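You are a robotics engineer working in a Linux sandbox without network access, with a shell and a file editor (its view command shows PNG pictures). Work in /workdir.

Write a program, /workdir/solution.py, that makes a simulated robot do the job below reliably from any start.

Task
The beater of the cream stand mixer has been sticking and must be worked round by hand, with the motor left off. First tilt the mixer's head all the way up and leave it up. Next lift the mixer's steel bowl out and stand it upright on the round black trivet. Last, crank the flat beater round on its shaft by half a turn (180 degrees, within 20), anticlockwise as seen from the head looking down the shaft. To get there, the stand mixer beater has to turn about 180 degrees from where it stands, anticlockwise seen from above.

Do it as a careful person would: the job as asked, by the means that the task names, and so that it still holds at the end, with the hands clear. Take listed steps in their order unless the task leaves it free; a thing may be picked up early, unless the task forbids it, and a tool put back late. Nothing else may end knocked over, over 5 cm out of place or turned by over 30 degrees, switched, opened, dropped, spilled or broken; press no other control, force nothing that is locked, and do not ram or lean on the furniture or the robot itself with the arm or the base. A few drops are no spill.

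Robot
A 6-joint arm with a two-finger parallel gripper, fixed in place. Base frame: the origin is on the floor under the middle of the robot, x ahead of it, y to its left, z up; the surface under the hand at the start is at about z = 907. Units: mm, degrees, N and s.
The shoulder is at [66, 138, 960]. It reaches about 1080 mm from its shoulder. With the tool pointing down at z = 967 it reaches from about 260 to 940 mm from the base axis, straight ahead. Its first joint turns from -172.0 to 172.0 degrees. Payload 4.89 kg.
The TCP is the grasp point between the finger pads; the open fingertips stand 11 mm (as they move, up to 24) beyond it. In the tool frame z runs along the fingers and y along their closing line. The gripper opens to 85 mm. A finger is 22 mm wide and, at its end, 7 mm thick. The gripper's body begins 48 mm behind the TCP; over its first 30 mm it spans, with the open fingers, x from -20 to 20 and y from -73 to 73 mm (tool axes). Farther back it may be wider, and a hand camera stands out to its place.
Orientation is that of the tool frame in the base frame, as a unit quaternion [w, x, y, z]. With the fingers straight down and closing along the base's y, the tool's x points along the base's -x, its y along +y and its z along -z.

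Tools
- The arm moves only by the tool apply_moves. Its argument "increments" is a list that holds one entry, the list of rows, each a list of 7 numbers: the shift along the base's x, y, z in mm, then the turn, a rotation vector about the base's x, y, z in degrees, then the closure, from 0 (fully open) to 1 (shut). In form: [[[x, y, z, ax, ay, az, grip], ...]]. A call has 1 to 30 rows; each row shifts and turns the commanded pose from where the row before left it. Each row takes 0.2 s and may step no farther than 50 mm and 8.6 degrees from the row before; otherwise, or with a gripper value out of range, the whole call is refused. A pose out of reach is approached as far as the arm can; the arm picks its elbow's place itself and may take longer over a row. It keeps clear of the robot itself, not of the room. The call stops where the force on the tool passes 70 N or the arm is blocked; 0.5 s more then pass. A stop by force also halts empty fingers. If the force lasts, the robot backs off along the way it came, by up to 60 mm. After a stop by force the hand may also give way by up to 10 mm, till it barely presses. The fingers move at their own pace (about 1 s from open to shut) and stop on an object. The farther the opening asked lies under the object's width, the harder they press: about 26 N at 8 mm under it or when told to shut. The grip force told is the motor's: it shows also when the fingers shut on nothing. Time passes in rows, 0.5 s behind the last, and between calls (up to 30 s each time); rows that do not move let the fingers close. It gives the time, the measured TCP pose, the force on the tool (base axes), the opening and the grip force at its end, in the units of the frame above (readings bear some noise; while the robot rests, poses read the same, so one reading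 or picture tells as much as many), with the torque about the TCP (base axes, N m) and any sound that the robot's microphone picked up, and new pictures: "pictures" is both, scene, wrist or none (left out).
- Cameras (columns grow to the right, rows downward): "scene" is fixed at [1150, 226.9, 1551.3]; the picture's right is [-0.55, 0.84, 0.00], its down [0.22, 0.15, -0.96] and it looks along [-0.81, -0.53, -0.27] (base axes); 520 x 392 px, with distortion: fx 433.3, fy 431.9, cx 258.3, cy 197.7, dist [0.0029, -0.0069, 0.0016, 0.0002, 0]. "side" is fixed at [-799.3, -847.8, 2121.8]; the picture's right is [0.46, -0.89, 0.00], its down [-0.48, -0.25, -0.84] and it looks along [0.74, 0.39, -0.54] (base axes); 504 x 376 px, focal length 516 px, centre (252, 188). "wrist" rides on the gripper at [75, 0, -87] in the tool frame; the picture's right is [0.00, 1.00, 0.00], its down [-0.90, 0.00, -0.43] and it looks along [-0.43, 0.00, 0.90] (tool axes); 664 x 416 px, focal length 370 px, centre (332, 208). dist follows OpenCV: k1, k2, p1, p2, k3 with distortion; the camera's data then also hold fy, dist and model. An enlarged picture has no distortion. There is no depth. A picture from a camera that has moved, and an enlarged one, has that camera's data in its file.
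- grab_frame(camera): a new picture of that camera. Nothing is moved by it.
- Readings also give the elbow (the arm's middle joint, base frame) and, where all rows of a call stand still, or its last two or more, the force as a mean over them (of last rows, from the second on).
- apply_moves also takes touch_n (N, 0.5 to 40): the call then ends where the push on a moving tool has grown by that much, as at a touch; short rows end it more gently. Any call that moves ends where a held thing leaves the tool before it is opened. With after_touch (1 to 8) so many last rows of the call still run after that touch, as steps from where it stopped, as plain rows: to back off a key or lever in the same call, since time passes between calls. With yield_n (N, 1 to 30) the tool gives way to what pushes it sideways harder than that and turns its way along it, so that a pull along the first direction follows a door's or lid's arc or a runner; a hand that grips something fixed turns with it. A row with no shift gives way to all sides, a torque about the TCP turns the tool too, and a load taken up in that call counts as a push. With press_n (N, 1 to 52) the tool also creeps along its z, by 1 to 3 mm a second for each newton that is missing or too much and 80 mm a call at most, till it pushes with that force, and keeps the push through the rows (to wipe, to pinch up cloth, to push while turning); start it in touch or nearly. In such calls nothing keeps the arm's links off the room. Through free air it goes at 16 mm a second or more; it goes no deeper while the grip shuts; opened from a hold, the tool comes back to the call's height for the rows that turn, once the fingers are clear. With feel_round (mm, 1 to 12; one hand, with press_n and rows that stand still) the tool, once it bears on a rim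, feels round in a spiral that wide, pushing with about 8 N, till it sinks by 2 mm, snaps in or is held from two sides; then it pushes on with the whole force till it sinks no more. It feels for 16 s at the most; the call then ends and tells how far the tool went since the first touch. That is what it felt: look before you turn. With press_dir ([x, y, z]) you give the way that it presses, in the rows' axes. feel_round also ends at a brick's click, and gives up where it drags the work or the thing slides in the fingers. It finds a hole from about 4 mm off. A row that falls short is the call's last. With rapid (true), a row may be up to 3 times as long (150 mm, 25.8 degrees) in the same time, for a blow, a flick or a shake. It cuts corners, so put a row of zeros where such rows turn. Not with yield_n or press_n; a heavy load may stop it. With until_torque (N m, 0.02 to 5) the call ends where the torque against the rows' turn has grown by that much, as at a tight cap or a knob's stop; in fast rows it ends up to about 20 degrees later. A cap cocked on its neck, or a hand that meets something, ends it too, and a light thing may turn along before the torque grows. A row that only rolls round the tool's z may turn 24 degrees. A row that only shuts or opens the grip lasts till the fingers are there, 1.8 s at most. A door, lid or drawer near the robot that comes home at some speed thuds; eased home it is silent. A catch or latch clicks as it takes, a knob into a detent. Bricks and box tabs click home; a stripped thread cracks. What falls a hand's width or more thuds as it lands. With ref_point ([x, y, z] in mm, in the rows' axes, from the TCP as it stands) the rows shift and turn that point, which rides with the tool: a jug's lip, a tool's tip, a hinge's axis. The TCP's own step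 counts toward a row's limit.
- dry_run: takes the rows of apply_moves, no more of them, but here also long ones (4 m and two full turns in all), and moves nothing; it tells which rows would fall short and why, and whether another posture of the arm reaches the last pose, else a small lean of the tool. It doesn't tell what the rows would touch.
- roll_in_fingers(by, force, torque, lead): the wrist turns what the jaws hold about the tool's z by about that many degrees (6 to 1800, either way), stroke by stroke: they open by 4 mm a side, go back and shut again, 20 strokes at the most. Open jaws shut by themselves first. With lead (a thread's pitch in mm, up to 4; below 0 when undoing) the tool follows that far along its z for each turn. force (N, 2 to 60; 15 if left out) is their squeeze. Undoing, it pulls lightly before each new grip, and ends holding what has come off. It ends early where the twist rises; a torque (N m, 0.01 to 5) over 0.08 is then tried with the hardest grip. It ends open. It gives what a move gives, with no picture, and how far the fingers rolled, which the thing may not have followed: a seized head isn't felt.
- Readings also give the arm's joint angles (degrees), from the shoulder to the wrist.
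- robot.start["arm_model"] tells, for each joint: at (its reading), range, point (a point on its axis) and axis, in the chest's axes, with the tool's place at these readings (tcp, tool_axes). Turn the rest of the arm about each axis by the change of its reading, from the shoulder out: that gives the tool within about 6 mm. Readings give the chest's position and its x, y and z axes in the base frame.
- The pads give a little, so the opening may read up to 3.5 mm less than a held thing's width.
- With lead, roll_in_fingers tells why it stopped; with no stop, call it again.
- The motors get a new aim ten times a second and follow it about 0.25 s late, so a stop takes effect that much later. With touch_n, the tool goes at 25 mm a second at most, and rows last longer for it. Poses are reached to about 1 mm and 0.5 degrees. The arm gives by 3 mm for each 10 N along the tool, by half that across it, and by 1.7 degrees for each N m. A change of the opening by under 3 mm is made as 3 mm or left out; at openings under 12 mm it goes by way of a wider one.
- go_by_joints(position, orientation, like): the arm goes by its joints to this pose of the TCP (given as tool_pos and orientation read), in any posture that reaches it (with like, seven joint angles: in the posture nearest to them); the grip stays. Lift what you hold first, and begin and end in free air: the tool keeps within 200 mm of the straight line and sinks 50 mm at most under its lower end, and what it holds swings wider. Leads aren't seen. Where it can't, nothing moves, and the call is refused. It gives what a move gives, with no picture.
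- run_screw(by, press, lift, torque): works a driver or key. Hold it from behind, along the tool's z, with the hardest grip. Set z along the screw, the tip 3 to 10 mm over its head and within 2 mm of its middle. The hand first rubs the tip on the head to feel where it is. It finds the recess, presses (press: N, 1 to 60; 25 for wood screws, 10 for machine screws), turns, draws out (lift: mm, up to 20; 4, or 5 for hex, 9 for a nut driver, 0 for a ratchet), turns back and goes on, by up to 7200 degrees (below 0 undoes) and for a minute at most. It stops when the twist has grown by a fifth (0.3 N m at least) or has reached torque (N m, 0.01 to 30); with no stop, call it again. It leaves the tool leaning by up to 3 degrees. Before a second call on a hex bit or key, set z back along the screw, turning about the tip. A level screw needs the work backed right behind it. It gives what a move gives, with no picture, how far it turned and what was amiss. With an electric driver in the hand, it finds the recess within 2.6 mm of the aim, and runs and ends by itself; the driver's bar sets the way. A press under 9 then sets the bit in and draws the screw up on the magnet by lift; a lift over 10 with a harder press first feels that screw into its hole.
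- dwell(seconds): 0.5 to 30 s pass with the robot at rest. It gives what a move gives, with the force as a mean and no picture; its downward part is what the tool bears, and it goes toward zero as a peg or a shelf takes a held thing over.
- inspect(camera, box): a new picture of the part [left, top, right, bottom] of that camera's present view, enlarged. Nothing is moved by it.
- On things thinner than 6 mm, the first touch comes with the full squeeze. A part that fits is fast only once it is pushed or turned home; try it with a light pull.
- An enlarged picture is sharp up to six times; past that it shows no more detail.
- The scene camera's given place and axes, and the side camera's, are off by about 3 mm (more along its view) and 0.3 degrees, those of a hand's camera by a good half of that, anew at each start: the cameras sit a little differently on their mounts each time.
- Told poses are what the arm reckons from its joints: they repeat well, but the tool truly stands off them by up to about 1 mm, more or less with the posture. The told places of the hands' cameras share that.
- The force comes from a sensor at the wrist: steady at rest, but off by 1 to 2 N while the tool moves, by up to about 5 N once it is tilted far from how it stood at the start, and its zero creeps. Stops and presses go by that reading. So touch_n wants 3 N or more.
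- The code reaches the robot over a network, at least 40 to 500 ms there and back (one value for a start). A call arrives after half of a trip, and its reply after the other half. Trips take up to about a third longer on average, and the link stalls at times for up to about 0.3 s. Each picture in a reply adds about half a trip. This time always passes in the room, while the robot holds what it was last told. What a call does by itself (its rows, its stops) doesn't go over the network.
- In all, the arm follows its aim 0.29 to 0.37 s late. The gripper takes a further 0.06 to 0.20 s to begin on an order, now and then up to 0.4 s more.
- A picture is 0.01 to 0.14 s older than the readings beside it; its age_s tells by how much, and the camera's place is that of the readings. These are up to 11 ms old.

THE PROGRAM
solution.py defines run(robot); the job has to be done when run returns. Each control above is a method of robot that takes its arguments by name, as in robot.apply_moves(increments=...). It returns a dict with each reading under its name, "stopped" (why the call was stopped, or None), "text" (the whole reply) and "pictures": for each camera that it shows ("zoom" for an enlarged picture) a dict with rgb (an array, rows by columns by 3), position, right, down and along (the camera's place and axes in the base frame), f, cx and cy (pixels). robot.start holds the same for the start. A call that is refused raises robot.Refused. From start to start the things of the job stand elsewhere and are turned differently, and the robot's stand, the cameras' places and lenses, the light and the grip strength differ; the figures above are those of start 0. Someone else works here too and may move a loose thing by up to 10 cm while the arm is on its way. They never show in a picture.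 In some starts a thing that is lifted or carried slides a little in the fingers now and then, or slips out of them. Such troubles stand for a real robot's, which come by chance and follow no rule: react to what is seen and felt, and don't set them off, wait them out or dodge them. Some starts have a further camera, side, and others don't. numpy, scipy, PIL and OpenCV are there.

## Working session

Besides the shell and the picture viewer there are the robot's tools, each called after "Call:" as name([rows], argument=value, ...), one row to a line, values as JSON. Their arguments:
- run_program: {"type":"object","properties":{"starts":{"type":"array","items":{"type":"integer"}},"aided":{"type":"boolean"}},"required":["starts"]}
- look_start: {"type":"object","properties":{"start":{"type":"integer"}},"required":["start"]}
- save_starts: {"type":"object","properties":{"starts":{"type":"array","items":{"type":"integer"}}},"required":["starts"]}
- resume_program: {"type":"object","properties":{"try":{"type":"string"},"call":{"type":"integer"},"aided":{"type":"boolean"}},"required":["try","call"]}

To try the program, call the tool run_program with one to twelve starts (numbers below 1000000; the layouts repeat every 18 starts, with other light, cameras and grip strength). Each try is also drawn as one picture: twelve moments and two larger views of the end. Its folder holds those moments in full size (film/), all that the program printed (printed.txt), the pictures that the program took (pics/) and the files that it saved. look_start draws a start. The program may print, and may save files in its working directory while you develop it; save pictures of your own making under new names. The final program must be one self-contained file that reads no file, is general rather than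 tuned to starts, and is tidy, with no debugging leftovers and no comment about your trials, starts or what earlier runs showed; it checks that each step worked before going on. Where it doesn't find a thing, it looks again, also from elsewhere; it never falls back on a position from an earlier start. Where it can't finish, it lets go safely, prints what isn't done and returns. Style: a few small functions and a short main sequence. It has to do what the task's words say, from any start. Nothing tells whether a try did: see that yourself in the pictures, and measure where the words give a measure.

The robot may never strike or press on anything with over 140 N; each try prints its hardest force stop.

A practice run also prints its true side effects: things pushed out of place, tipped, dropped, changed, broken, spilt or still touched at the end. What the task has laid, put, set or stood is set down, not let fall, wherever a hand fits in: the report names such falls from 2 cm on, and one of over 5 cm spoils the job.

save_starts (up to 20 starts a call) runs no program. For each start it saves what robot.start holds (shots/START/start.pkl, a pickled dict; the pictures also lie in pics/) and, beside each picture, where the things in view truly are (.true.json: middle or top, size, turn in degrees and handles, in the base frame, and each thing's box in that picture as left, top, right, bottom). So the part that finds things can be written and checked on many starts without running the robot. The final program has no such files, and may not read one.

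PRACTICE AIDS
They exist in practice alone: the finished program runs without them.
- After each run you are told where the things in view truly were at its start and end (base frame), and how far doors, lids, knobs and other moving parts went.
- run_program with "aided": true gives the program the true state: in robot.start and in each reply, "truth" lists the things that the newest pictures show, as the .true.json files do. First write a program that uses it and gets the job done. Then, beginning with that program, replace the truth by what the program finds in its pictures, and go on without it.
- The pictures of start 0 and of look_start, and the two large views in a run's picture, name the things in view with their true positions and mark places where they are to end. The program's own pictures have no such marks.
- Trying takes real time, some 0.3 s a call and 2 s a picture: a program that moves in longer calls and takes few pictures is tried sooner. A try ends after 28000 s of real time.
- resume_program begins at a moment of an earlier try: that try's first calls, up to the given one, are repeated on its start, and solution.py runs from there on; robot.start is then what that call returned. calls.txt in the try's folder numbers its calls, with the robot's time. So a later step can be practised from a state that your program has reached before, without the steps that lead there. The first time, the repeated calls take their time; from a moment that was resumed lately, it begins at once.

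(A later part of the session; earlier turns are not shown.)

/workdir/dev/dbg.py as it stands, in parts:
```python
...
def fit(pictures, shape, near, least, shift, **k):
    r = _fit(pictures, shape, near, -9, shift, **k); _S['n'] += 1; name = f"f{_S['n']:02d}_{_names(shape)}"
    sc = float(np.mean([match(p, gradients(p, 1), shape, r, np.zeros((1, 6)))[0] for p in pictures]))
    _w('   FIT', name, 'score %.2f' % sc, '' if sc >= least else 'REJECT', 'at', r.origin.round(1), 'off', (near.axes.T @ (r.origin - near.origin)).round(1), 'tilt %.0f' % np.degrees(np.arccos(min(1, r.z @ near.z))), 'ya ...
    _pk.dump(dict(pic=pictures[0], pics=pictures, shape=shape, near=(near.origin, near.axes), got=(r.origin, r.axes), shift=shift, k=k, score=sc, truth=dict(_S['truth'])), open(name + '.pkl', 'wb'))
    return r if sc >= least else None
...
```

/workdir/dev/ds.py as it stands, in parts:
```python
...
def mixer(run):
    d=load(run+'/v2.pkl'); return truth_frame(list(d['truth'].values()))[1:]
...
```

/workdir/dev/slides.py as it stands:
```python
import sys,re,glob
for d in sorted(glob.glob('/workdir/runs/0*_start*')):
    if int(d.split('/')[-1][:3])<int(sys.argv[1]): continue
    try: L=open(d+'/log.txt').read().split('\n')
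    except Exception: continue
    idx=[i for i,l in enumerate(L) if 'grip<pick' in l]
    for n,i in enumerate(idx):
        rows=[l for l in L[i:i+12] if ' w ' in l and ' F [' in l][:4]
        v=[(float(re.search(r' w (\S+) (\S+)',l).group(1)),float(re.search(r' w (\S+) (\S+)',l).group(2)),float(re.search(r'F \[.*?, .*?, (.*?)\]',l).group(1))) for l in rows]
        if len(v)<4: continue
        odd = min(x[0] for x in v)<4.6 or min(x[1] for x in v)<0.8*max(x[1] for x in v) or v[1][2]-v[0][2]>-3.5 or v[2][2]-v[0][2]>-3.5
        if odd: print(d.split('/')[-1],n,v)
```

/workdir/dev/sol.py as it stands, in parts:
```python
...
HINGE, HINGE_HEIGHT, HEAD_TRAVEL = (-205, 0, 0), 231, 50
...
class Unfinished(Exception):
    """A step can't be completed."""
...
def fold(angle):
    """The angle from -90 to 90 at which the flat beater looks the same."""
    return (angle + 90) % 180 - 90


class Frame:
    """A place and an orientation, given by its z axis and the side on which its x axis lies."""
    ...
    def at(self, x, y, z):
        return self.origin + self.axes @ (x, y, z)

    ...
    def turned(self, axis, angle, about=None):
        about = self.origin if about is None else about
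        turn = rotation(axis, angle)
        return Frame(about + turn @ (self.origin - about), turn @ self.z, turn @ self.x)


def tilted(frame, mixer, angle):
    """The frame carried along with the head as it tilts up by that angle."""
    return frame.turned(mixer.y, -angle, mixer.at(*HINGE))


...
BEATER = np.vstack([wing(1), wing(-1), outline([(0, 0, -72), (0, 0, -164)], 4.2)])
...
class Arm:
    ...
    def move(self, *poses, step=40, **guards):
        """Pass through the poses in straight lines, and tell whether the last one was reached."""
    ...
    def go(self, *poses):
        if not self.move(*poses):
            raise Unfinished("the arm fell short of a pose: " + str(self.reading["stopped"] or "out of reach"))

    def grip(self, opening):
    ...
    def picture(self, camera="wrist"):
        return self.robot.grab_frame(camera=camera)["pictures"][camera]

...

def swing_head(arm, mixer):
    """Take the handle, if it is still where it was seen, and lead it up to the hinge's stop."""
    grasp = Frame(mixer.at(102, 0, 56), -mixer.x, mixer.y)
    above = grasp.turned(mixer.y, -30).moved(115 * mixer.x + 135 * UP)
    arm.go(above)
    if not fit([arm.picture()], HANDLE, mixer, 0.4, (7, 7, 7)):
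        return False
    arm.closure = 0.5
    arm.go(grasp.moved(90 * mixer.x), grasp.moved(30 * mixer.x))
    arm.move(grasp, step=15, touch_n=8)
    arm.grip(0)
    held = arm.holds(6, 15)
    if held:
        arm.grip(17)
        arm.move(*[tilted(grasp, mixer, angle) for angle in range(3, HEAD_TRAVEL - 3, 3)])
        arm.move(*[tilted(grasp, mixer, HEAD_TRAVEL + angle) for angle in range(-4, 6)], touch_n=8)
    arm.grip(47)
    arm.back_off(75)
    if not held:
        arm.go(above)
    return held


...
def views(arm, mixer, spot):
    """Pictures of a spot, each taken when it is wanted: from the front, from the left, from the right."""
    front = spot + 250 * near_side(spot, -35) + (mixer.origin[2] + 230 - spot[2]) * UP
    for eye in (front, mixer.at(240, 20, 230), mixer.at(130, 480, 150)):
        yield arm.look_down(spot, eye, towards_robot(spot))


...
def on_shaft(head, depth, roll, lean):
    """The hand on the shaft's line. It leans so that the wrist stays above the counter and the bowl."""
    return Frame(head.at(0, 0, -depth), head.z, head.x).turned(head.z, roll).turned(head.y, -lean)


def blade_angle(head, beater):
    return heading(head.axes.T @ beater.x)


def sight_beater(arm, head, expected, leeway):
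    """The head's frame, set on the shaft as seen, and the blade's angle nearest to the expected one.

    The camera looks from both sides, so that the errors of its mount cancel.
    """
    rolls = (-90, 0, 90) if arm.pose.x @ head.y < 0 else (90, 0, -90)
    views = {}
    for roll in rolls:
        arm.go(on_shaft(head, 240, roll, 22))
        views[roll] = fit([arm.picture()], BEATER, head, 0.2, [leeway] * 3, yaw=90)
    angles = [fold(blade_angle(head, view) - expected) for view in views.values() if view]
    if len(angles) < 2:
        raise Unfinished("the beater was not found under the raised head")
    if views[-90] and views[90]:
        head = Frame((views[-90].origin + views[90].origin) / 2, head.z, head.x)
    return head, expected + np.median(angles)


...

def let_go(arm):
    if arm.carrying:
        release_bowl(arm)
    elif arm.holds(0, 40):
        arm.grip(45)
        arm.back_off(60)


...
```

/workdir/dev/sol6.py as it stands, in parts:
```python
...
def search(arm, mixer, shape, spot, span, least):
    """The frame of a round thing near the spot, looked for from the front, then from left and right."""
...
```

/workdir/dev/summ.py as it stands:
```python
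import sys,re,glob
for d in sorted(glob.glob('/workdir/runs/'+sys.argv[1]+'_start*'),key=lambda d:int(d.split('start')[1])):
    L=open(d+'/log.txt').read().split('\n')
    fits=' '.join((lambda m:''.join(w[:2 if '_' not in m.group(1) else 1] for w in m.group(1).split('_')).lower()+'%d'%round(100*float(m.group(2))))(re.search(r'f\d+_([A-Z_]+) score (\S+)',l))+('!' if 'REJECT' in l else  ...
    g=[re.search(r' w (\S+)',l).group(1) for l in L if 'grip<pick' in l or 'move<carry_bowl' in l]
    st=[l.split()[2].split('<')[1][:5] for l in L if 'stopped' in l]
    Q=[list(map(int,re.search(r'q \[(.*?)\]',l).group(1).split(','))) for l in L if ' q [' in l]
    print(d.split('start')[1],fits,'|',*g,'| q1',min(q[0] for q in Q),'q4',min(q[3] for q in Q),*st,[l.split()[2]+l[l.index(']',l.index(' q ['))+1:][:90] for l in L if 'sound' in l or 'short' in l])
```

```bash
cd /workdir && python3 dev/summ.py 028; python3 dev/slides.py 28
```

```text
1000 he85 he88 ha83 be80 tr88 ri79 ri84 tf88 be46 be52 be44 be53 be36 be56 be48 be54 be44 | 8.1 9.2 | q1 -81 q4 29 swing relea []
1005 he0! he79 he93 ha84 be90 tr105 ri80 ri89 tf102 be49 be57 be47 be55 be29 be55 be47 be57 be49 | 6.9 7.6 | q1 -95 q4 23 swing relea ['move<look_down<find_mixer  out of reach, approached as far as the arm can: row 1 (row 1: the arm would meet the rob']
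1016 he83 he88 ha81 be88 tr86 ri78 ri89 tf73 be43 be54 be42 be49 be31 be55 be42 be55 be43 | 8.1 9.3 | q1 -84 q4 35 swing relea []
2012 he88 he89 ha85 be97 tr93 ri83 ri89 tf45! tf85 be50 be56 be49 be53 be32 be55 be51 be56 be49 | 6.5 5.0 | q1 -94 q4 36 swing relea []
2013 he72 he86 ha79 be84 tr86 ri75 ri89 tf76 be43 be53 be39 be46 be33 be53 be40 be54 be43 | 7.6 8.0 | q1 -87 q4 24 swing relea []
2014 he86 he86 ha81 be87 tr84 ri76 ri82 tf88 be44 be53 be46 be55 be33 be53 be44 be53 be46 | 6.6 6.6 | q1 -82 q4 10 swing relea []
2015 he82 he89 ha86 be96 tr95 ri80 ri91 tf75 be47 be56 be48 be52 be33 be53 be47 be56 be46 | 7.2 7.2 | q1 -85 q4 28 swing relea []
2016 he83 he88 ha85 be91 tr101 ri79 ri95 tf40! tf70 be41 be52 be47 be49 be30 be54 be41 be54 be47 | 6.8 2.7 | q1 -89 q4 38 swing relea []
2017 he84 he87 ha82 be89 tr94 ri76 ri85 tf86 be45 be53 be47 be52 be28 be52 be45 be52 be47 | 6.9 6.0 | q1 -74 q4 34 swing relea []
2018 he84 he87 ha86 be95 tr110 ri84 ri96 tf98 be49 be58 be48 be52 be33 be53 be49 be59 be49 | 5.9 6.3 | q1 -91 q4 20 swing relea []
2019 he78 he89 ha87 be96 tr96 ri81 ri84 tf82 be47 be54 be46 be55 be32 be55 be47 be56 be47 | 8.0 8.0 | q1 -82 q4 29 swing relea []
2020 he72 he91 ha82 be93 tr94 ri81 ri98 tf77 be45 be60 be44 be50 be39 be56 be43 be57 be46 | 5.6 5.6 | q1 -88 q4 26 swing relea ["grip<stroke<crank_beater  out of reach, approached as far as the arm can: row 1 (row 1: the arm can't take that po"]
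028_start2016 0 [(6.8, 22.3, -0.3), (7.1, 22.8, -6.4), (2.7, 18.4, 1.2), (2.7, 19.1, 1.2)]
```

```bash
cd /workdir && head -8 runs/028_start1005/log.txt | sed -E 's/ T \[[^]]*\]//' | cut -c1-330; echo; grep -E "stroke" runs/028_start2020/log.txt | cut -c1-340; echo; grep -E "stroke" runs/028_start2014/log.txt | cut -c1-200; awk '/f05_TRIVET/{p=1} p' runs/028_start2012/log.txt | cut -c1-190 | head -18
```

```text
2 1 move<look_down<find_mixer p [163, -355, 1466] F [-0.6, 0.7, -0.3] w 85.1 0.0 q [-95, 3, 0, 31, 34, 90, -95]  out of reach, approached as far as the arm can: row 1 (row 1: the arm would meet the robot's body; short by 34.0 mm and 6.0 degrees)
   FIT f01_HEAD score 0.00 REJECT at [  80.3 -966.4 1114.8] off [ 33.  -74.4 -23.2] tilt 0 yaw 36.0 head 122.8
4 6 move<look_down<find_mixer p [581, -274, 1441] F [-0.4, 1.0, -0.5] w 85.1 0.1 q [-44, 9, 0, 43, 76, 84, -14]  
   FIT f02_HEAD score 0.79  at [ 702.6 -298.4 1135.2] off [ 31.5 -36.1  -2.8] tilt 0 yaw -18.7 head 133.5
6 8 move<look_down<find_mixer p [593, -184, 1423] F [-0.4, 0.7, -0.7] w 85.1 0.0 q [-29, 3, 0, 55, 86, 98, 16]  
   FIT f03_HEAD score 0.93  at [ 696.5 -294.9 1139.1] off [6.8 2.  3.9] tilt 0 yaw -0.5 head 133.0
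8 13 move<go<swing_head p [549, -136, 1330] F [-0.4, 1.4, 0.1] w 85.1 0.1 q [-20, -17, 0, 107, 146, 114, -76]  
   FIT f04_HANDLE score 0.84  at [ 697.9 -295.9 1140.6] off [-1.6 -0.3  1.6] tilt 0 yaw -0.0 head 133.0

44 94 move<go<stroke p [606, -238, 1143] F [-4.0, 1.3, -0.5] T [-0.02, 0.08, 0.25] w 85.2 0.2 q [-30, 2, 0, 122, 53, -106, -95]  
45 98 move<stroke<crank_beater p [648, -282, 1193] F [-5.2, 1.1, -1.4] T [-0.06, 0.31, 0.3] w 85.2 0.1 q [-33, 13, 0, 117, 77, -101, -98]  
46 100 grip<stroke<crank_beater p [648, -282, 1193] F [-3.7, 0.5, -0.6] T [-0.59, -0.24, 0.24] w 9.2 35.2 q [-34, 14, 0, 117, 80, -101, -98]  
47 104 move<stroke<crank_beater p [646, -282, 1193] F [-4.0, -2.0, 0.1] T [-0.07, -0.2, -0.13] w 8.5 36.0 q [-34, 13, 0, 117, 78, -100, -3]  
48 106 grip<stroke<crank_beater p [646, -282, 1194] F [-4.5, 1.0, 0.1] T [0.06, 0.37, 0.25] w 84.8 0.0 q [-34, 12, 0, 117, 77, -98, -2]  
49 107 move<go<stroke p [605, -237, 1142] F [-4.4, 1.0, 0.0] T [0.03, 0.13, 0.31] w 84.8 0.0 q [-30, 2, 0, 122, 54, -106, 0]  
56 123 move<go<stroke p [604, -236, 1140] F [-4.8, 0.4, -0.9] T [-0.1, 0.08, 0.43] w 84.8 0.1 q [-30, 2, 0, 123, 54, -106, 0]  
57 127 move<stroke<crank_beater p [646, -280, 1191] F [-5.0, 1.3, -0.1] T [0.05, 0.38, 0.29] w 84.8 0.1 q [-33, 13, 0, 117, 78, -101, -2]  
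58 129 grip<stroke<crank_beater p [645, -281, 1192] F [-7.6, -1.0, -0.5] T [-0.11, 0.38, 0.4] w 8.5 35.3 q [-34, 13, 0, 117, 78, -101, -2]  
59 133 move<stroke<crank_beater p [646, -281, 1191] F [-4.1, -6.7, -0.1] T [-0.87, -0.15, 0.57] w 9.2 36.0 q [-34, 13, 0, 117, 80, -100, 80]  
60 136 grip<stroke<crank_beater p [646, -281, 1191] F [-5.1, 1.2, 0.2] T [0.09, 0.46, 0.29] w 85.2 0.0 q [-34, 14, 0, 118, 82, -100, 80]  out of reach, approached as far as the arm can: row 1 (row 1: the arm can't take that pose from this posture; short by 0.0 mm and 3.0 degrees)
61 137 move<go<stroke p [604, -234, 1141] F [-4.2, 0.4, 0.1] T [-0.02, 0.16, 0.35] w 85.2 0.0 q [-30, 2, 0, 123, 54, -107, 83]  

44 92 move<go<stroke p [623, -249, 1148] F [-0.3, -2.5, 1.6] T [0.21, 0.08, 0.28] w 84.6 0.0 q [-31, 4, 0, 120, 52, -103, -94]  
45 96 move<stroke<crank_beater p [667, -293, 1200] F [-2.5, -2.0, 1.2] T [0.14, 0.23, 0.37] w 84.6 0.1 q [-34, 14, 0, 113, 75, -99, -97]  
46 98 grip<stroke<crank_beater p [667, -292, 1200] F [-2.4, -2.2, 1.8] T [-0.45, -0.35, 0.38] w 9.4 33.4 q [-34, 15, 0, 113, 77, -99, -97]  
47 102 move<stroke<crank_beater p [667, -292, 1199] F [-1.0, -0.6, 2.0] T [0.19, -0.29, -0.08] w 8.6 33.8 q [-34, 14, 0, 113, 76, -98, -1]  
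48 104 grip<stroke<crank_beater p [667, -293, 1199] F [-1.6, -1.6, 1.8] T [0.2, 0.21, 0.27] w 84.6 0.1 q [-35, 14, 0, 114, 75, -96, -1]  
49 106 move<go<stroke p [623, -250, 1148] F [0.1, -3.1, 0.5] T [0.09, -0.05, 0.3] w 84.6 0.2 q [-31, 4, 0, 120, 52, -103, 1]  
56 123 move<go<stroke p [624, -249, 1148] F [-0.7, -2.8, 1.6] T [0.22, 0.09, 0.34] w 84.6 0.0 q [-31, 4, 0, 120, 52, -103, 1]  
57 127 move<stroke<crank_beater p [666, -291, 1199] F [-2.4, -2.4, 1.5] T [0.13, 0.24, 0.42] w 84.6 0.1 q [-34, 14, 0, 113, 75, -99, -1]  
58 129 grip<stroke<crank_beater p [666, -292, 1199] F [-2.7, -2.8, 1.3] T [0.01, 0.33, 0.59] w 8.6 33.7 q [-34, 14, 0, 113, 75, -98, -1]  
59 133 move<stroke<crank_beater p [666, -292, 1199] F [-1.6, -4.0, 1.9] T [-0.68, -0.28, 0.64] w 9.4 33.5 q [-34, 15, 0, 114, 78, -98, 82]  
60 135 grip<stroke<crank_beater p [666, -291, 1199] F [-1.2, -2.3, 2.5] T [0.21, 0.22, 0.31] w 85.0 0.1 q [-34, 14, 0, 113, 75, -99, 83]  
61 137 move<go<stroke p [623, -249, 1148] F [0.1, -3.1, 1.5] T [0.18, 0.04, 0.3] w 85.0 0.1 q [-31, 4, 0, 120, 52, -103, 85]  
   FIT f05_TRIVET score 0.93  at [ 380.6 -470.2  936.3] off [-72.5 -24.8   0. ] tilt 0 yaw -0.0 head 131.4
21 42 move<look_down<views p [493, -262, 1331] F [0.1, 1.2, -1.3] T [-0.22, -0.06, -0.1] w 85.3 0.0 q [-50, -10, 0, 80, 92, 83, -17]  
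   FIT f06_RIM score 0.83  at [ 616.7 -338.2 1109.6] off [ 0.5  0.8 23.3] tilt 0 yaw 0.0 head 131.4
23 48 move<pick_bowl<carry_bowl p [506, -354, 1138] F [2.1, 0.0, -1.5] T [0.15, 0.12, 0.14] w 32.4 0.0 q [-65, 22, 0, 66, 52, 60, 29]  
24 51 move<pick_bowl<carry_bowl p [523, -311, 1094] F [1.5, -0.7, -1.9] T [0.28, 0.05, 0.14] w 32.4 0.0 q [-62, 19, 0, 78, 62, 58, 32]  
25 53 grip<pick_bowl<carry_bowl p [523, -311, 1094] F [0.3, -1.0, -2.2] T [0.35, 0.54, 0.1] w 6.5 35.7 q [-62, 19, 0, 78, 62, 58, 33]  
26 55 move<pick_bowl<carry_bowl p [513, -308, 1111] F [1.1, -0.8, -8.1] T [0.51, 0.54, 0.09] w 6.5 35.5 q [-63, 18, 0, 77, 59, 58, 31]  
27 59 move<carry_bowl<move_bowl p [290, -432, 1095] F [2.3, 0.1, -8.4] T [0.46, 0.63, 0.17] w 5.0 34.6 q [-88, 18, 0, 77, 52, 70, 14]  
28 61 move<release_bowl<carry_bowl p [289, -432, 1076] F [1.8, -0.6, -6.7] T [0.33, 0.47, 0.09] w 4.7 34.0 q [-88, 18, 0, 80, 56, 70, 14] stopped in row 7: the force on the tool changed by a
29 63 grip<release_bowl<carry_bowl p [290, -433, 1076] F [1.1, -0.7, -2.3] T [0.3, -0.02, 0.08] w 32.0 0.1 q [-88, 18, 0, 80, 56, 70, 15]  
30 64 move<release_bowl<carry_bowl p [227, -457, 1178] F [2.2, -0.4, -2.1] T [0.26, 0.09, 0.17] w 32.0 0.0 q [-94, 20, 0, 62, 38, 74, 10]  
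31 68 move<look_down<views p [323, -334, 1330] F [-1.2, 1.1, -0.7] T [-0.22, -0.19, 0.05] w 85.0 0.2 q [-70, -20, 0, 88, 91, 91, -15]  
   FIT f07_RIM score 0.89  at [ 386.3 -452.  1086.8] off [  9.1 -16.2   0.6] tilt 1 yaw 0.0 head 131.4
33 71 move<look_down<views p [318, -326, 1312] F [-0.4, 0.0, -0.1] T [-0.02, -0.04, 0.01] w 85.0 0.0 q [-70, -16, 0, 83, 80, 91, -15]  
   FIT f08_TRIVET_FRONT score 0.45 REJECT at [ 409.4 -511.7  936.3] off [-49.9  -7.4   0. ] tilt 0 yaw -0.0 head 116.3
35 73 move<look_down<views p [463, -260, 1310] F [-0.9, -0.6, 0.4] T [0.03, -0.11, 0.03] w 85.0 0.1 q [-36, 4, 0, 65, 65, 117, 19]  
   FIT f09_TRIVET_FRONT score 0.85  at [ 382.5 -470.1  936.3] off [ 0.5 -1.8  0. ] tilt 0 yaw -0.0 head 77.9
37 76 move<go<flip_wrist p [368, -205, 1331] F [-0.3, 0.2, 0.0] T [-0.01, -0.04, -0.02] w 85.0 0.0 q [-55, -13, 0, 72, 60, 90, -7]  
```

```bash
cd /workdir && python3 - <<'EOF'
import glob,re,collections
best=collections.defaultdict(list)
for d in glob.glob('runs/026_*')+glob.glob('runs/028_*'):
    for l in open(d+'/log.txt'):
        m=re.search(r' q \[(.*?)\]',l)
        if m:
            q=list(map(int,m.group(1).split(',')))
            best[l.split()[2]].append((q[3],q[0],q[5],d[-4:],re.search(r'p \[.*?\]',l).group(0)))
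for k,v in best.items():
    print(k.ljust(36),'q4min',min(v),' q1min',min(x[1] for x in v),' q6',min(x[2] for x in v),max(x[2] for x in v))
EOF
grep -n "q \[[-0-9]*, [-0-9]*, 0, [12][0-9]," runs/028_start2014/log.txt | cut -c1-200
```

```text
move<go<find_mixer                   q4min (37, 5, 90, '2008', 'p [431, 170, 1439]')  q1min -5  q6 90 90
move<look_down<find_mixer            q4min (31, -95, 90, '1005', 'p [163, -355, 1466]')  q1min -95  q6 81 100
move<go<swing_head                   q4min (105, -9, 116, '2003', 'p [561, -48, 1342]')  q1min -35  q6 103 117
move<swing_head<raise_head           q4min (27, -37, 95, '2014', 'p [739, -364, 1420]')  q1min -42  q6 94 115
grip<swing_head<raise_head           q4min (26, -37, 95, '2014', 'p [739, -364, 1420]')  q1min -42  q6 94 115
move<back_off<swing_head             q4min (10, -36, 95, '2014', 'p [707, -333, 1478]')  q1min -42  q6 94 100
move<go<raise_head                   q4min (50, -34, 97, '2014', 'p [664, -288, 1439]')  q1min -40  q6 95 101
move<go<move_bowl                    q4min (38, -41, 92, '2014', 'p [553, -263, 1446]')  q1min -49  q6 90 94
move<look_down<views                 q4min (59, -37, 114, '2016', 'p [455, -258, 1283]')  q1min -70  q6 82 119
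move<pick_bowl<carry_bowl            q4min (53, -58, 58, '2014', 'p [593, -352, 1131]')  q1min -66  q6 56 60
grip<pick_bowl<carry_bowl            q4min (66, -55, 56, '2014', 'p [607, -307, 1086]')  q1min -63  q6 56 59
move<carry_bowl<move_bowl            q4min (70, -76, 57, '2014', 'p [447, -456, 1091]')  q1min -88  q6 57 106
move<release_bowl<carry_bowl         q4min (51, -89, 96, '2016', 'p [179, -474, 1181]')  q1min -94  q6 57 107
grip<release_bowl<carry_bowl         q4min (74, -76, 57, '2014', 'p [446, -456, 1063]')  q1min -88  q6 57 106
move<go<flip_wrist                   q4min (66, -46, 90, '2014', 'p [444, -210, 1325]')  q1min -55  q6 -118 91
flip_wrist<crank_beater              q4min (97, -11, -118, '2003', 'p [609, -86, 1281]')  q1min -34  q6 -118 -104
move<go<sight_beater                 q4min (119, -31, -104, '2014', 'p [624, -248, 1148]')  q1min -37  q6 -113 -101
move<go<stroke                       q4min (120, -36, -100, '2018', 'p [609, -280, 1140]')  q1min -37  q6 -114 -100
move<stroke<crank_beater             q4min (113, -34, -99, '2014', 'p [666, -291, 1199]')  q1min -41  q6 -106 -95
grip<stroke<crank_beater             q4min (113, -34, -99, '2014', 'p [666, -291, 1199]')  q1min -41  q6 -106 -95
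move<go<crank_beater                 q4min (97, -11, -118, '2003', 'p [609, -85, 1281]')  q1min -35  q6 -118 -104
12:13 25 move<swing_head<raise_head p [739, -364, 1420] F [0.1, -0.7, -0.9] T [0.28, 0.32, -0.07] w 17.6 1.1 q [-37, 29, 0, 27, 94, 95, -84] stopped in row 8: the force on the tool changed by as much 
13:14 27 grip<swing_head<raise_head p [739, -364, 1420] F [1.4, -2.6, -0.9] T [0.25, 0.06, 0.05] w 47.6 0.0 q [-37, 30, 0, 26, 93, 95, -84]  
14:15 28 move<back_off<swing_head p [707, -333, 1478] F [2.6, -2.5, 0.1] T [0.3, 0.26, -0.02] w 47.6 0.2 q [-36, 33, 0, 10, 80, 95, -83]  
```

```bash
cd /workdir && python3 - <<'EOF'
p='dev/sol.py'; s=open(p).read()
def rep(a,b):
    global s
    assert s.count(a)==1,(a,s.count(a)); s=s.replace(a,b)
rep('''def swing_head(arm, mixer):
    """Take the handle, if it is still where it was seen, and lead it up to the hinge's stop."""
    grasp = Frame(mixer.at(102, 0, 56), -mixer.x, mixer.y)
''','''def on_handle(mixer, angle):
    """The hand on the handle of the head at that tilt. It turns less than the head, to save reach."""
    grasp = Frame(mixer.at(102, 0, 56), -mixer.x, mixer.y)
    return tilted(grasp.turned(mixer.y, 0.3 * angle, mixer.at(95, 0, 56)), mixer, angle)


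def swing_head(arm, mixer):
    """Take the handle, if it is still where it was seen, and lead it up to the hinge's stop."""
    grasp = on_handle(mixer, 0)
''')
rep("arm.move(*[tilted(grasp, mixer, angle) for angle in range(3, HEAD_TRAVEL - 3, 3)])","arm.move(*[on_handle(mixer, angle) for angle in range(3, HEAD_TRAVEL - 3, 3)])")
rep("arm.move(*[tilted(grasp, mixer, HEAD_TRAVEL + angle) for angle in range(-4, 6)], touch_n=8)","arm.move(*[on_handle(mixer, HEAD_TRAVEL + angle) for angle in range(-4, 6)], touch_n=8)")
rep('''    views = {}
    for roll in rolls:
        arm.go(on_shaft(head, 240, roll, 22))
        views[roll] = fit([arm.picture()], BEATER, head, 0.2, [leeway] * 3, yaw=90)
    angles = [fold(blade_angle(head, view) - expected) for view in views.values() if view]
''','''    seen = {}
    for roll in rolls:
        arm.go(on_shaft(head, 240, roll, 22))
        seen[roll] = fit([arm.picture()], BEATER, head, 0.2, [leeway] * 3, yaw=90)
    angles = [fold(blade_angle(head, beater) - expected) for beater in seen.values() if beater]
''')
rep('''    if views[-90] and views[90]:
        head = Frame((views[-90].origin + views[90].origin) / 2, head.z, head.x)
''','''    if seen[-90] and seen[90]:
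        head = Frame((seen[-90].origin + seen[90].origin) / 2, head.z, head.x)
''')
rep('''def let_go(arm):
''','''# The job

def let_go(arm):
''')
open(p,'w').write(s)
EOF
cat dev/sol.py dev/dbg.py > solution.py; python3 -m pyflakes dev/sol.py 2>&1 | head; awk '{ if (length>m) m=length } END {print m, NR}' dev/sol.py
```

```text
python3.13: No module named pyflakes
111 514
```

Call:
run_program(starts=[2032,2021,2022,2023,2026,2028])

```text
start 2032: the program ran to its end; ended at 139 s after 68 calls; force stops 0; side effects: none; picture: runs/029_start2032/film.png
truly, at the start (base frame, mm): stand mixer head middle [759.0, -384.0, 1199.0], turned to -0.0 degrees (shut 0.0, open 50.0); mixer bowl middle [689.0, -340.0, 1029.0], turned -135.0 degrees; trivet top [530.0, -509.0, 931.0], turned 127.0 degrees; stand mixer beater middle [702.0, -327.0, 1040.0], turned to 0.0 degrees (shut 0.0, open 180.0)
truly, at the end (base frame, mm): stand mixer head middle [820.0, -444.0, 1275.0], turned to 50.0 degrees (shut 0.0, open 50.0); mixer bowl middle [514.0, -517.0, 1006.0], turned -155.0 degrees; trivet top [530.0, -509.0, 931.0], turned 127.0 degrees; stand mixer beater middle [697.0, -322.0, 1235.0], turned to 179.6 degrees (shut 0.0, open 180.0); stand mixer speed dial middle [803.0, -531.0, 1219.0], turned to 0.0 degrees (shut 0.0, open 120.0); stand mixer middle [751.0, -376.0, 1025.0], turned -135.0 degrees
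truly, parts that move: stand mixer head turns from 0 (shut) to 50 (open) degrees: -0 at the start, -0 to 50 on the way, 50 at the end; stand mixer beater turns from 0 (shut) to 180 (open) degrees: 0 at the start, 0 to 179.6 on the way, 179.6 at the end; stand mixer speed dial turns from 0 (shut) to 120 (open) degrees: 0 at the start, 0 to 0 on the way, 0 at the end; wall unit top drawer slides from 0 (shut) to 420 (open) mm: 0 at the start, 0 to 0 on the way, 0 at the end
Done: the head is up, the bowl is on the trivet and the beater has made half a turn.

start 2021: the program ran to its end; ended at 141 s after 68 calls; force stops 0; side effects: none; picture: runs/029_start2021/film.png
truly, at the start (base frame, mm): stand mixer head middle [795.0, -233.0, 1203.0], turned to -0.0 degrees (shut 0.0, open 50.0); mixer bowl middle [720.0, -197.0, 1033.0], turned -129.0 degrees; trivet top [438.0, -369.0, 936.0], turned -120.0 degrees; stand mixer beater middle [732.0, -183.0, 1045.0], turned to 0.0 degrees (shut 0.0, open 180.0)
truly, at the end (base frame, mm): stand mixer head middle [861.0, -287.0, 1279.0], turned to 50.0 degrees (shut 0.0, open 50.0); mixer bowl middle [427.0, -380.0, 1011.0], turned -122.0 degrees; trivet top [438.0, -369.0, 936.0], turned -120.0 degrees; stand mixer beater middle [726.0, -178.0, 1239.0], turned to 179.8 degrees (shut 0.0, open 180.0); stand mixer speed dial middle [854.0, -375.0, 1224.0], turned to 0.0 degrees (shut 0.0, open 120.0); stand mixer middle [786.0, -227.0, 1030.0], turned -129.0 degrees
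truly, parts that move: stand mixer head turns from 0 (shut) to 50 (open) degrees: -0 at the start, -0 to 50 on the way, 50 at the end; stand mixer beater turns from 0 (shut) to 180 (open) degrees: 0 at the start, -0.2 to 179.8 on the way, 179.8 at the end; stand mixer speed dial turns from 0 (shut) to 120 (open) degrees: 0 at the start, 0 to 0 on the way, 0 at the end; wall unit top drawer slides from 0 (shut) to 420 (open) mm: 0 at the start, 0 to 0 on the way, 0 at the end
Done: the head is up, the bowl is on the trivet and the beater has made half a turn.

start 2022: the program ran to its end; ended at 155 s after 69 calls; force stops 0; side effects: none; picture: runs/029_start2022/film.png
truly, at the start (base frame, mm): stand mixer head middle [694.0, -416.0, 1205.0], turned to -0.0 degrees (shut 0.0, open 50.0); mixer bowl middle [629.0, -364.0, 1035.0], turned -141.0 degrees; trivet top [331.0, -415.0, 937.0], turned -73.0 degrees; stand mixer beater middle [643.0, -353.0, 1047.0], turned to 0.0 degrees (shut 0.0, open 180.0); front right hob knob middle [519.0, 230.0, 934.0], turned to 0.0 degrees (shut 0.0, open 180.0); back right hob knob middle [463.0, 300.0, 934.0], turned to 0.0 degrees (shut 0.0, open 180.0); back left hob knob middle [406.0, 370.0, 934.0], turned to 0.0 degrees (shut 0.0, open 180.0); hob grate middle [730.0, 343.0, 940.0], turned -51.0 degrees; oven temperature dial middle [394.0, 124.0, 826.0], turned to 0.0 degrees (shut 0.0, open 260.0)
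truly, at the end (base frame, mm): stand mixer head middle [748.0, -482.0, 1281.0], turned to 49.8 degrees (shut 0.0, open 50.0); mixer bowl middle [319.0, -429.0, 1013.0], turned -123.0 degrees; trivet top [331.0, -415.0, 937.0], turned -73.0 degrees; stand mixer beater middle [639.0, -347.0, 1241.0], turned to 180.0 degrees (shut 0.0, open 180.0); stand mixer speed dial middle [722.0, -566.0, 1226.0], turned to 0.0 degrees (shut 0.0, open 120.0); stand mixer middle [687.0, -407.0, 1031.0], turned -141.0 degrees; trivet middle [331.0, -415.0, 928.0], turned -73.0 degrees
truly, parts that move: stand mixer head turns from 0 (shut) to 50 (open) degrees: -0 at the start, -0 to 50 on the way, 49.8 at the end; stand mixer beater turns from 0 (shut) to 180 (open) degrees: 0 at the start, 0 to 180.1 on the way, 180 at the end; front right hob knob turns from 0 (shut) to 180 (open) degrees: 0 at the start, 0 to 0 on the way, 0 at the end; back right hob knob turns from 0 (shut) to 180 (open) degrees: 0 at the start, 0 to 0 on the way, 0 at the end; back left hob knob turns from 0 (shut) to 180 (open) degrees: 0 at the start, 0 to 0 on the way, 0 at the end; oven temperature dial turns from 0 (shut) to 260 (open) degrees: 0 at the start, 0 to 0 on the way, 0 at the end; stand mixer speed dial turns from 0 (shut) to 120 (open) degrees: 0 at the start, 0 to 0 on the way, 0 at the end; wall unit top drawer slides from 0 (shut) to 420 (open) mm: 0 at the start, 0 to 0 on the way, 0 at the end
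Done: the head is up, the bowl is on the trivet and the beater has made half a turn.

start 2023: the program ran to its end; ended at 163 s after 68 calls; force stops 0; side effects: none; picture: runs/029_start2023/film.png
truly, at the start (base frame, mm): stand mixer head middle [710.0, -264.0, 1197.0], turned to -0.0 degrees (shut 0.0, open 50.0); mixer bowl middle [635.0, -228.0, 1027.0], turned -129.0 degrees; trivet top [328.0, -351.0, 929.0], turned -164.0 degrees; stand mixer beater middle [647.0, -213.0, 1038.0], turned to 0.0 degrees (shut 0.0, open 180.0)
truly, at the end (base frame, mm): stand mixer head middle [776.0, -318.0, 1273.0], turned to 50.0 degrees (shut 0.0, open 50.0); mixer bowl middle [328.0, -368.0, 1004.0], turned -98.0 degrees; trivet top [328.0, -351.0, 929.0], turned -164.0 degrees; stand mixer beater middle [641.0, -209.0, 1233.0], turned to 179.6 degrees (shut 0.0, open 180.0); stand mixer speed dial middle [769.0, -406.0, 1217.0], turned to 0.0 degrees (shut 0.0, open 120.0); stand mixer middle [701.0, -257.0, 1023.0], turned -129.0 degrees
truly, parts that move: stand mixer head turns from 0 (shut) to 50 (open) degrees: -0 at the start, -0 to 50 on the way, 50 at the end; stand mixer beater turns from 0 (shut) to 180 (open) degrees: 0 at the start, 0 to 179.6 on the way, 179.6 at the end; stand mixer speed dial turns from 0 (shut) to 120 (open) degrees: 0 at the start, 0 to 0 on the way, 0 at the end; wall unit top drawer slides from 0 (shut) to 420 (open) mm: 0 at the start, 0 to 0 on the way, 0 at the end
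Done: the head is up, the bowl is on the trivet and the beater has made half a turn.

start 2026: the program ran to its end; ended at 167 s after 68 calls; force stops 0; side effects: none; picture: runs/029_start2026/film.png
truly, at the start (base frame, mm): stand mixer head middle [762.0, -291.0, 1196.0], turned to -0.0 degrees (shut 0.0, open 50.0); mixer bowl middle [691.0, -249.0, 1026.0], turned -133.0 degrees; trivet top [521.0, -424.0, 929.0], turned -127.0 degrees; stand mixer beater middle [703.0, -235.0, 1038.0], turned to 0.0 degrees (shut 0.0, open 180.0)
truly, at the end (base frame, mm): stand mixer head middle [824.0, -349.0, 1272.0], turned to 50.0 degrees (shut 0.0, open 50.0); mixer bowl middle [505.0, -427.0, 1004.0], turned -152.0 degrees; trivet top [521.0, -424.0, 929.0], turned -127.0 degrees; stand mixer beater middle [698.0, -230.0, 1232.0], turned to 178.8 degrees (shut 0.0, open 180.0); stand mixer speed dial middle [810.0, -436.0, 1217.0], turned to 0.0 degrees (shut 0.0, open 120.0); stand mixer middle [754.0, -283.0, 1023.0], turned -133.0 degrees
truly, parts that move: stand mixer head turns from 0 (shut) to 50 (open) degrees: -0 at the start, -0 to 50 on the way, 50 at the end; stand mixer beater turns from 0 (shut) to 180 (open) degrees: 0 at the start, -0.1 to 178.9 on the way, 178.8 at the end; stand mixer speed dial turns from 0 (shut) to 120 (open) degrees: 0 at the start, 0 to 0 on the way, 0 at the end; wall unit top drawer slides from 0 (shut) to 420 (open) mm: 0 at the start, 0 to 0 on the way, 0 at the end
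Done: the head is up, the bowl is on the trivet and the beater has made half a turn.

start 2028: the program ran to its end; ended at 158 s after 69 calls; force stops 0; side effects: none; picture: runs/029_start2028/film.png
truly, at the start (base frame, mm): stand mixer head middle [675.0, -408.0, 1202.0], turned to -0.0 degrees (shut 0.0, open 50.0); mixer bowl middle [609.0, -358.0, 1032.0], turned -140.0 degrees; trivet top [308.0, -371.0, 934.0], turned -132.0 degrees; stand mixer beater middle [623.0, -346.0, 1044.0], turned to 0.0 degrees (shut 0.0, open 180.0); front right hob knob middle [482.0, 232.0, 931.0], turned to 0.0 degrees (shut 0.0, open 180.0); back right hob knob middle [424.0, 301.0, 931.0], turned to 0.0 degrees (shut 0.0, open 180.0); hob grate middle [690.0, 352.0, 937.0], turned -50.0 degrees
truly, at the end (base frame, mm): stand mixer head middle [730.0, -473.0, 1278.0], turned to 50.0 degrees (shut 0.0, open 50.0); mixer bowl middle [306.0, -386.0, 1009.0], turned -98.0 degrees; trivet top [308.0, -371.0, 934.0], turned -132.0 degrees; stand mixer beater middle [618.0, -341.0, 1238.0], turned to 179.1 degrees (shut 0.0, open 180.0); stand mixer speed dial middle [707.0, -558.0, 1223.0], turned to 0.0 degrees (shut 0.0, open 120.0); stand mixer middle [668.0, -400.0, 1028.0], turned -140.0 degrees; trivet middle [308.0, -371.0, 925.0], turned -132.0 degrees
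truly, parts that move: stand mixer head turns from 0 (shut) to 50 (open) degrees: -0 at the start, -0 to 50 on the way, 50 at the end; stand mixer beater turns from 0 (shut) to 180 (open) degrees: 0 at the start, 0 to 179.2 on the way, 179.1 at the end; front right hob knob turns from 0 (shut) to 180 (open) degrees: 0 at the start, 0 to 0 on the way, 0 at the end; back right hob knob turns from 0 (shut) to 180 (open) degrees: 0 at the start, 0 to 0 on the way, 0 at the end; stand mixer speed dial turns from 0 (shut) to 120 (open) degrees: 0 at the start, 0 to 0 on the way, 0 at the end; wall unit top drawer slides from 0 (shut) to 420 (open) mm: 0 at the start, 0 to 0 on the way, 0 at the end
Done: the head is up, the bowl is on the trivet and the beater has made half a turn.
```

```bash
cd /workdir && python3 dev/summ.py 029; python3 dev/slides.py 29; grep -hE "swing_head|raise_head" runs/029_start2032/log.txt runs/029_start2021/log.txt | cut -c1-170; grep -h "f04_BEATER" runs/029*/log.txt
```

```text
2021 he81 he91 ha85 be92 tr89 ri83 ri97 tf71 be49 be58 be47 be52 be35 be58 be47 be58 be47 | 7.0 8.1 | q1 -80 q4 41 swing relea []
2022 he87 he90 ha86 be92 tr102 ri83 ri87 tf84 be50 be55 be49 be54 be34 be57 be49 be56 be48 | 6.7 5.1 | q1 -91 q4 41 swing relea []
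2023 he83 he90 ha84 be89 tr88 ri77 ri93 tf73 be44 be52 be43 be50 be31 be55 be43 be53 be44 | 6.4 6.4 | q1 -81 q4 54 swing relea []
2026 he86 he90 ha86 be93 tr84 ri79 ri90 tf82 be43 be59 be45 be51 be37 be55 be42 be61 be45 | 7.7 7.1 | q1 -81 q4 45 swing relea []
2028 he82 he89 ha86 be87 tr90 ri75 ri87 tf73 be43 be56 be42 be49 be41 be56 be42 be55 be44 | 6.8 6.8 | q1 -86 q4 41 swing relea []
2032 he82 he88 ha83 be86 tr83 ri77 ri89 tf77 be43 be58 be45 be48 be39 be58 be43 be57 be43 | 6.4 6.4 | q1 -82 q4 39 swing relea []
6 11 move<go<swing_head p [549, -173, 1336] F [-0.3, -2.8, 4.9] T [0.61, 0.47, 0.38] w 85.1 0.1 q [-27, -18, 0, 107, 147, 105, -81]  
8 13 move<go<swing_head p [608, -232, 1202] F [0.4, -3.6, 6.4] T [0.59, 0.73, 0.48] w 42.3 0.1 q [-30, 11, 0, 124, 225, 105, -90]  
9 15 move<swing_head<raise_head p [629, -253, 1202] F [-0.2, -4.4, 6.0] T [0.54, 0.69, 0.61] w 42.3 0.0 q [-31, 14, 0, 120, 224, 104, -90]  
10 17 grip<swing_head<raise_head p [629, -253, 1201] F [0.1, -3.7, 6.3] T [0.59, 0.84, 0.52] w 10.9 29.6 q [-31, 14, 0, 120, 224, 104, -90]  
11 18 grip<swing_head<raise_head p [629, -253, 1202] F [0.6, -4.3, 5.9] T [0.55, 0.67, 0.53] w 17.1 0.0 q [-31, 14, 0, 120, 224, 104, -90]  
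12 21 move<swing_head<raise_head p [721, -344, 1399] F [-0.5, 0.3, -2.1] T [0.63, 0.36, 0.36] w 18.5 2.7 q [-35, 13, 0, 67, 138, 98, -85]  
13 24 move<swing_head<raise_head p [738, -363, 1418] F [-1.8, -0.7, 1.4] T [0.49, 0.35, 0.28] w 17.9 1.9 q [-36, 19, 0, 54, 126, 97, -84] stopped in row 8: the force on t
14 25 grip<swing_head<raise_head p [738, -363, 1418] F [-0.3, -1.5, 4.4] T [0.45, 0.39, 0.24] w 46.8 0.0 q [-36, 19, 0, 54, 126, 97, -84]  
15 26 move<back_off<swing_head p [696, -320, 1462] F [-0.2, -2.0, 4.2] T [0.48, 0.38, 0.28] w 46.8 0.0 q [-35, 12, 0, 56, 121, 98, -84]  
16 28 move<go<raise_head p [663, -287, 1439] F [-0.9, -1.6, 3.5] T [0.37, 0.16, 0.26] w 46.8 0.1 q [-35, 11, 0, 51, 101, 97, -82]  
6 10 move<go<swing_head p [561, -45, 1340] F [-1.3, 1.8, -1.1] T [-0.21, -0.22, -0.1] w 85.1 0.1 q [-8, -17, 0, 105, 144, 116, -73]  
8 12 move<go<swing_head p [628, -98, 1205] F [-2.5, 3.5, -1.4] T [-0.1, -0.15, -0.25] w 42.9 0.1 q [-12, 10, 0, 124, 224, 116, -90]  
9 14 move<swing_head<raise_head p [651, -117, 1206] F [-3.2, 3.0, -1.5] T [-0.12, -0.16, -0.11] w 42.9 0.0 q [-14, 13, 0, 120, 223, 115, -90]  
10 16 grip<swing_head<raise_head p [651, -117, 1206] F [-2.5, 3.2, -0.4] T [-0.09, -0.2, -0.41] w 10.7 37.1 q [-14, 13, 0, 120, 223, 115, -90]  
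11 17 grip<swing_head<raise_head p [651, -117, 1206] F [-2.6, 3.2, -1.4] T [-0.1, -0.14, -0.19] w 17.0 0.1 q [-14, 13, 0, 120, 223, 115, -90]  
12 21 move<swing_head<raise_head p [751, -198, 1403] F [-2.0, 5.3, -7.6] T [-0.33, -0.25, -0.23] w 18.1 3.3 q [-22, 10, 0, 69, 137, 105, -80]  
13 24 move<swing_head<raise_head p [772, -216, 1422] F [-2.7, 3.0, -4.7] T [-0.27, -0.3, -0.12] w 17.8 1.1 q [-23, 16, 0, 57, 126, 103, -80] stopped in row 8: the force o
14 25 grip<swing_head<raise_head p [772, -216, 1423] F [-1.4, 1.9, -2.0] T [-0.3, -0.33, -0.08] w 46.6 0.2 q [-23, 16, 0, 57, 126, 103, -81]  
15 26 move<back_off<swing_head p [725, -178, 1467] F [-1.0, 0.8, -2.1] T [-0.21, -0.3, -0.04] w 46.6 0.1 q [-21, 10, 0, 57, 120, 104, -80]  
16 27 move<go<raise_head p [689, -148, 1442] F [-0.8, 1.3, -1.5] T [-0.21, -0.22, -0.06] w 46.6 0.1 q [-21, 9, 0, 52, 100, 101, -76]  
   FIT f04_BEATER score 0.92  at [ 786.1 -229.5 1307.5] off [0.6 2.1 0.8] tilt 0 yaw -0.4 head 140.4
   FIT f04_BEATER score 0.92  at [ 690.1 -409.3 1307.6] off [ 1.5 -1.3  0.5] tilt 0 yaw -0.1 head 128.6
   FIT f04_BEATER score 0.89  at [ 701.9 -259.6 1300. ] off [0.9 1.5 0.1] tilt 0 yaw -0.8 head 139.9
   FIT f04_BEATER score 0.93  at [ 756.2 -285.3 1300.1] off [ 0.1 -1.   0.2] tilt 0 yaw -0.9 head 135.2
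   FIT f04_BEATER score 0.87  at [ 668.7 -401.  1304.3] off [ 0.7  1.4 -1.6] tilt 0 yaw -0.8 head 129.0
   FIT f04_BEATER score 0.86  at [ 751.6 -377.3 1301.3] off [-0.2  1.2 -1.8] tilt 0 yaw -0.3 head 134.5
```

```bash
cd /workdir && python3 - <<'EOF'
import glob,re,collections,numpy as np
rows=collections.Counter(); F=[]; T=[]; early=[]
for d in sorted(glob.glob('runs/0[12]*_start*')):
    if int(d[5:8])<15: continue
    try: L=open(d+'/log.txt').read().split('\n')
    except Exception: continue
    S=[l for l in L if 'swing_head' in l and ' F [' in l]
    f=lambda l:np.array(eval(re.search(r'F (\[.*?\])',l).group(1)))
    for i,l in enumerate(S):
        m=re.search(r'stopped in row (\d+)',l)
        if m:
            rows[int(m.group(1))]+=1; F.append(np.linalg.norm(f(S[i-1])-f(S[i-2])))
    early+=[(d,l[:60]) for l in L if 'stopped' in l and 'swing_head' not in l and 'release_bowl' not in l]
print(sorted(rows.items()), 'lift force', np.percentile(F,[0,10,50,90,100]).round(1)); print(early)
EOF
cp dev/sol.py solution.py && python3 - <<'EOF'
import ast,re
s=open('/workdir/solution.py').read(); t=ast.parse(s)
names=[n.name for n in ast.walk(t) if isinstance(n,(ast.FunctionDef,ast.ClassDef))]+[x.id for n in t.body if isinstance(n,ast.Assign) for tg in n.targets for x in ast.walk(tg) if isinstance(x,ast.Name)]
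print('unused:',[n for n in names if len(re.findall(r'\b'+n+r'\b',s))<2])
print('open/pickle/truth:',re.findall(r'open\(|pickle|truth|_S\b',s))
print([ (i+1,len(l)) for i,l in enumerate(s.split('\n')) if len(l)>108])
EOF
```

```text
[(7, 3), (8, 80), (9, 1)] lift force [ 3.2  5.1  7.1  8.6 10.2]
[('runs/024_start300', '38 85 move<_move<pick_bowl p [336, -416, 1069] F [0.1, -1.2,'), ('runs/024_start300', '48 105 move<_move<pick_bowl p [362, -384, 1092] F [-1.3, -1.'), ('runs/024_start300', '58 124 move<_move<pick_bowl p [365, -386, 1093] F [-0.9, -0.'), ('runs/024_start300', '68 144 move<_move<pick_bowl p [355, -381, 1071] F [-1.5, -0.'), ('runs/024_start301', '29 52 move<_move<move_bowl p [403, -312, 1111] F [1.2, 0.7, ')]
unused: ['run']
open/pickle/truth: []
[(227, 111)]
```

```bash
cd /workdir && python3 - <<'EOF'
p='dev/sol.py'; s=open(p).read()
a='''            raise Unfinished("the arm fell short of a pose: " + str(self.reading["stopped"] or "out of reach"))
'''
b='''            raise Unfinished("the arm fell short: " + (self.reading["stopped"] or "out of reach"))
'''
assert s.count(a)==1; open(p,'w').write(s.replace(a,b))
EOF
grep -h -m1 "stopped in row" runs/029_start2032/log.txt | cut -c1-260; cp dev/sol.py solution.py; python3 -c "import solution; print('ok')"; rm -rf __pycache__; md5sum solution.py; sed -n 195,310p solution.py
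```

```text
13 24 move<swing_head<raise_head p [738, -363, 1418] F [-1.8, -0.7, 1.4] T [0.49, 0.35, 0.28] w 17.9 1.9 q [-36, 19, 0, 54, 126, 97, -84] stopped in row 8: the force on the tool changed by as much as was aske 
ok
5f406dc43ff3c1023bd8372015e2fdcc  solution.py

class Arm:
    def __init__(self, robot):
        self.robot, self.reading, self.closure = robot, robot.start, 0.0
        self.carrying = False

    @property
    def pose(self):
        w, x, y, z = self.reading["orientation"]
        axes = Rotation.from_quat([x, y, z, w]).as_matrix()
        return Frame(self.reading["tool_pos"], axes[:, 2], axes[:, 0])

    def holds(self, thinnest, thickest):
        return thinnest < self.reading["gripper_width"] < thickest

    def move(self, *poses, step=40, **guards):
        """Pass through the poses in straight lines, and tell whether the last one was reached."""
        rows, last = [], self.pose
        for pose in poses:
            shift = pose.origin - last.origin
            swing = Rotation.from_matrix(pose.axes @ last.axes.T).as_rotvec(degrees=True)
            count = int(max(norm(shift) / step, norm(swing) / 7)) + 1
            rows += [[*(shift / count).tolist(), *(swing / count).tolist(), self.closure]] * count
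            last = pose
        for k in range(0, len(rows), 30):
            self.reading = self.robot.apply_moves(increments=[rows[k:k + 30]], **guards)
            if self.reading["stopped"]:
                return False
        return norm(self.pose.origin - last.origin) < 8

    def go(self, *poses):
        if not self.move(*poses):
            raise Unfinished("the arm fell short: " + (self.reading["stopped"] or "out of reach"))

    def grip(self, opening):
        self.closure = 1 - opening / 85
        self.reading = self.robot.apply_moves(increments=[[[0, 0, 0, 0, 0, 0, self.closure]]])

    def back_off(self, distance):
        self.move(self.pose.moved(-distance * self.pose.z))

    def picture(self, camera="wrist"):
        return self.robot.grab_frame(camera=camera)["pictures"][camera]

    def look_down(self, target, eye, top):
        """A picture from eye, its top to that side, with the target clear of the open fingers."""
        sight = Frame(eye, target - eye, top)
        tool = sight.turned(sight.y, CAMERA_TILT - 9)
        self.closure = 0.0
        self.move(tool.moved(-tool.axes @ CAMERA_IN_TOOL))
        if self.reading["stopped"]:
            raise Unfinished("the arm was stopped: " + self.reading["stopped"])
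        return self.picture()


# Step 1: the head

def find_mixer(arm):
    """Look where the room's camera suggests, then all round the robot; then look from straight ahead."""
    level = ROUGH_COUNTER + HINGE_HEIGHT
    if arm.pose.origin[2] < level + 280:
        arm.go(Frame(arm.pose.origin * (0.85, 0.85, 0) + (level + 300) * UP, arm.pose.z, arm.pose.x))
    sweep = [rotation(UP, bearing) @ (750, 0, level) for bearing in (0, -25, -50, -75, -35, 0, 25, 50, 75)]
    for place in [*likely_mixers(arm.picture("scene")), *sweep]:
        guess = Frame(place + 75 * towards_robot(place), UP, towards_robot(place))
        picture = arm.look_down(guess.at(0, 0, 60), guess.at(255, 0, 350), guess.x)
        mixer = fit([picture], HEAD, guess, 0.4, (150, 150, 25), yaw=45, tries=300000)
        if mixer:
            picture = arm.look_down(mixer.at(0, 0, 60), mixer.at(265, 0, 330), mixer.x)
            mixer = fit([picture], HEAD, mixer, 0.5, (110, 110, 10), yaw=20, tries=100000)
        if mixer:
            return mixer
    raise Unfinished("the mixer was not found")


def on_handle(mixer, angle):
    """The hand on the handle of the head at that tilt. It turns less than the head, to save reach."""
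    grasp = Frame(mixer.at(102, 0, 56), -mixer.x, mixer.y)
    return tilted(grasp.turned(mixer.y, 0.3 * angle, mixer.at(95, 0, 56)), mixer, angle)


def swing_head(arm, mixer):
    """Take the handle, if it is still where it was seen, and lead it up to the hinge's stop."""
    grasp = on_handle(mixer, 0)
    above = grasp.turned(mixer.y, -30).moved(115 * mixer.x + 135 * UP)
    arm.go(above)
    if not fit([arm.picture()], HANDLE, mixer, 0.4, (7, 7, 7)):
        return False
    arm.closure = 0.5
    arm.go(grasp.moved(90 * mixer.x), grasp.moved(30 * mixer.x))
    arm.move(grasp, step=15, touch_n=8)
    arm.grip(0)
    held = arm.holds(6, 15)
    if held:
        arm.grip(17)
        arm.move(*[on_handle(mixer, angle) for angle in range(3, HEAD_TRAVEL - 3, 3)])
        arm.move(*[on_handle(mixer, HEAD_TRAVEL + angle) for angle in range(-4, 6)], touch_n=8)
    arm.grip(47)
    arm.back_off(75)
    if not held:
        arm.go(above)
    return held


def raise_head(arm):
    """Returns the mixer's frame, and the beater's as it stands under the raised head."""
    for _ in range(4):
        mixer = find_mixer(arm)
        if swing_head(arm, mixer):
            head = tilted(mixer, mixer, HEAD_TRAVEL)
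            for height in (-10, -60):
                arm.go(Frame(head.at(185, 0, height), -head.x, head.y))
                beater = fit([arm.picture()], BEATER, head, 0.45, (10, 10, 10), yaw=90)
                if beater:
                    return mixer, beater
            arm.go(Frame(mixer.at(200, 0, 300), -head.x, head.y))
```

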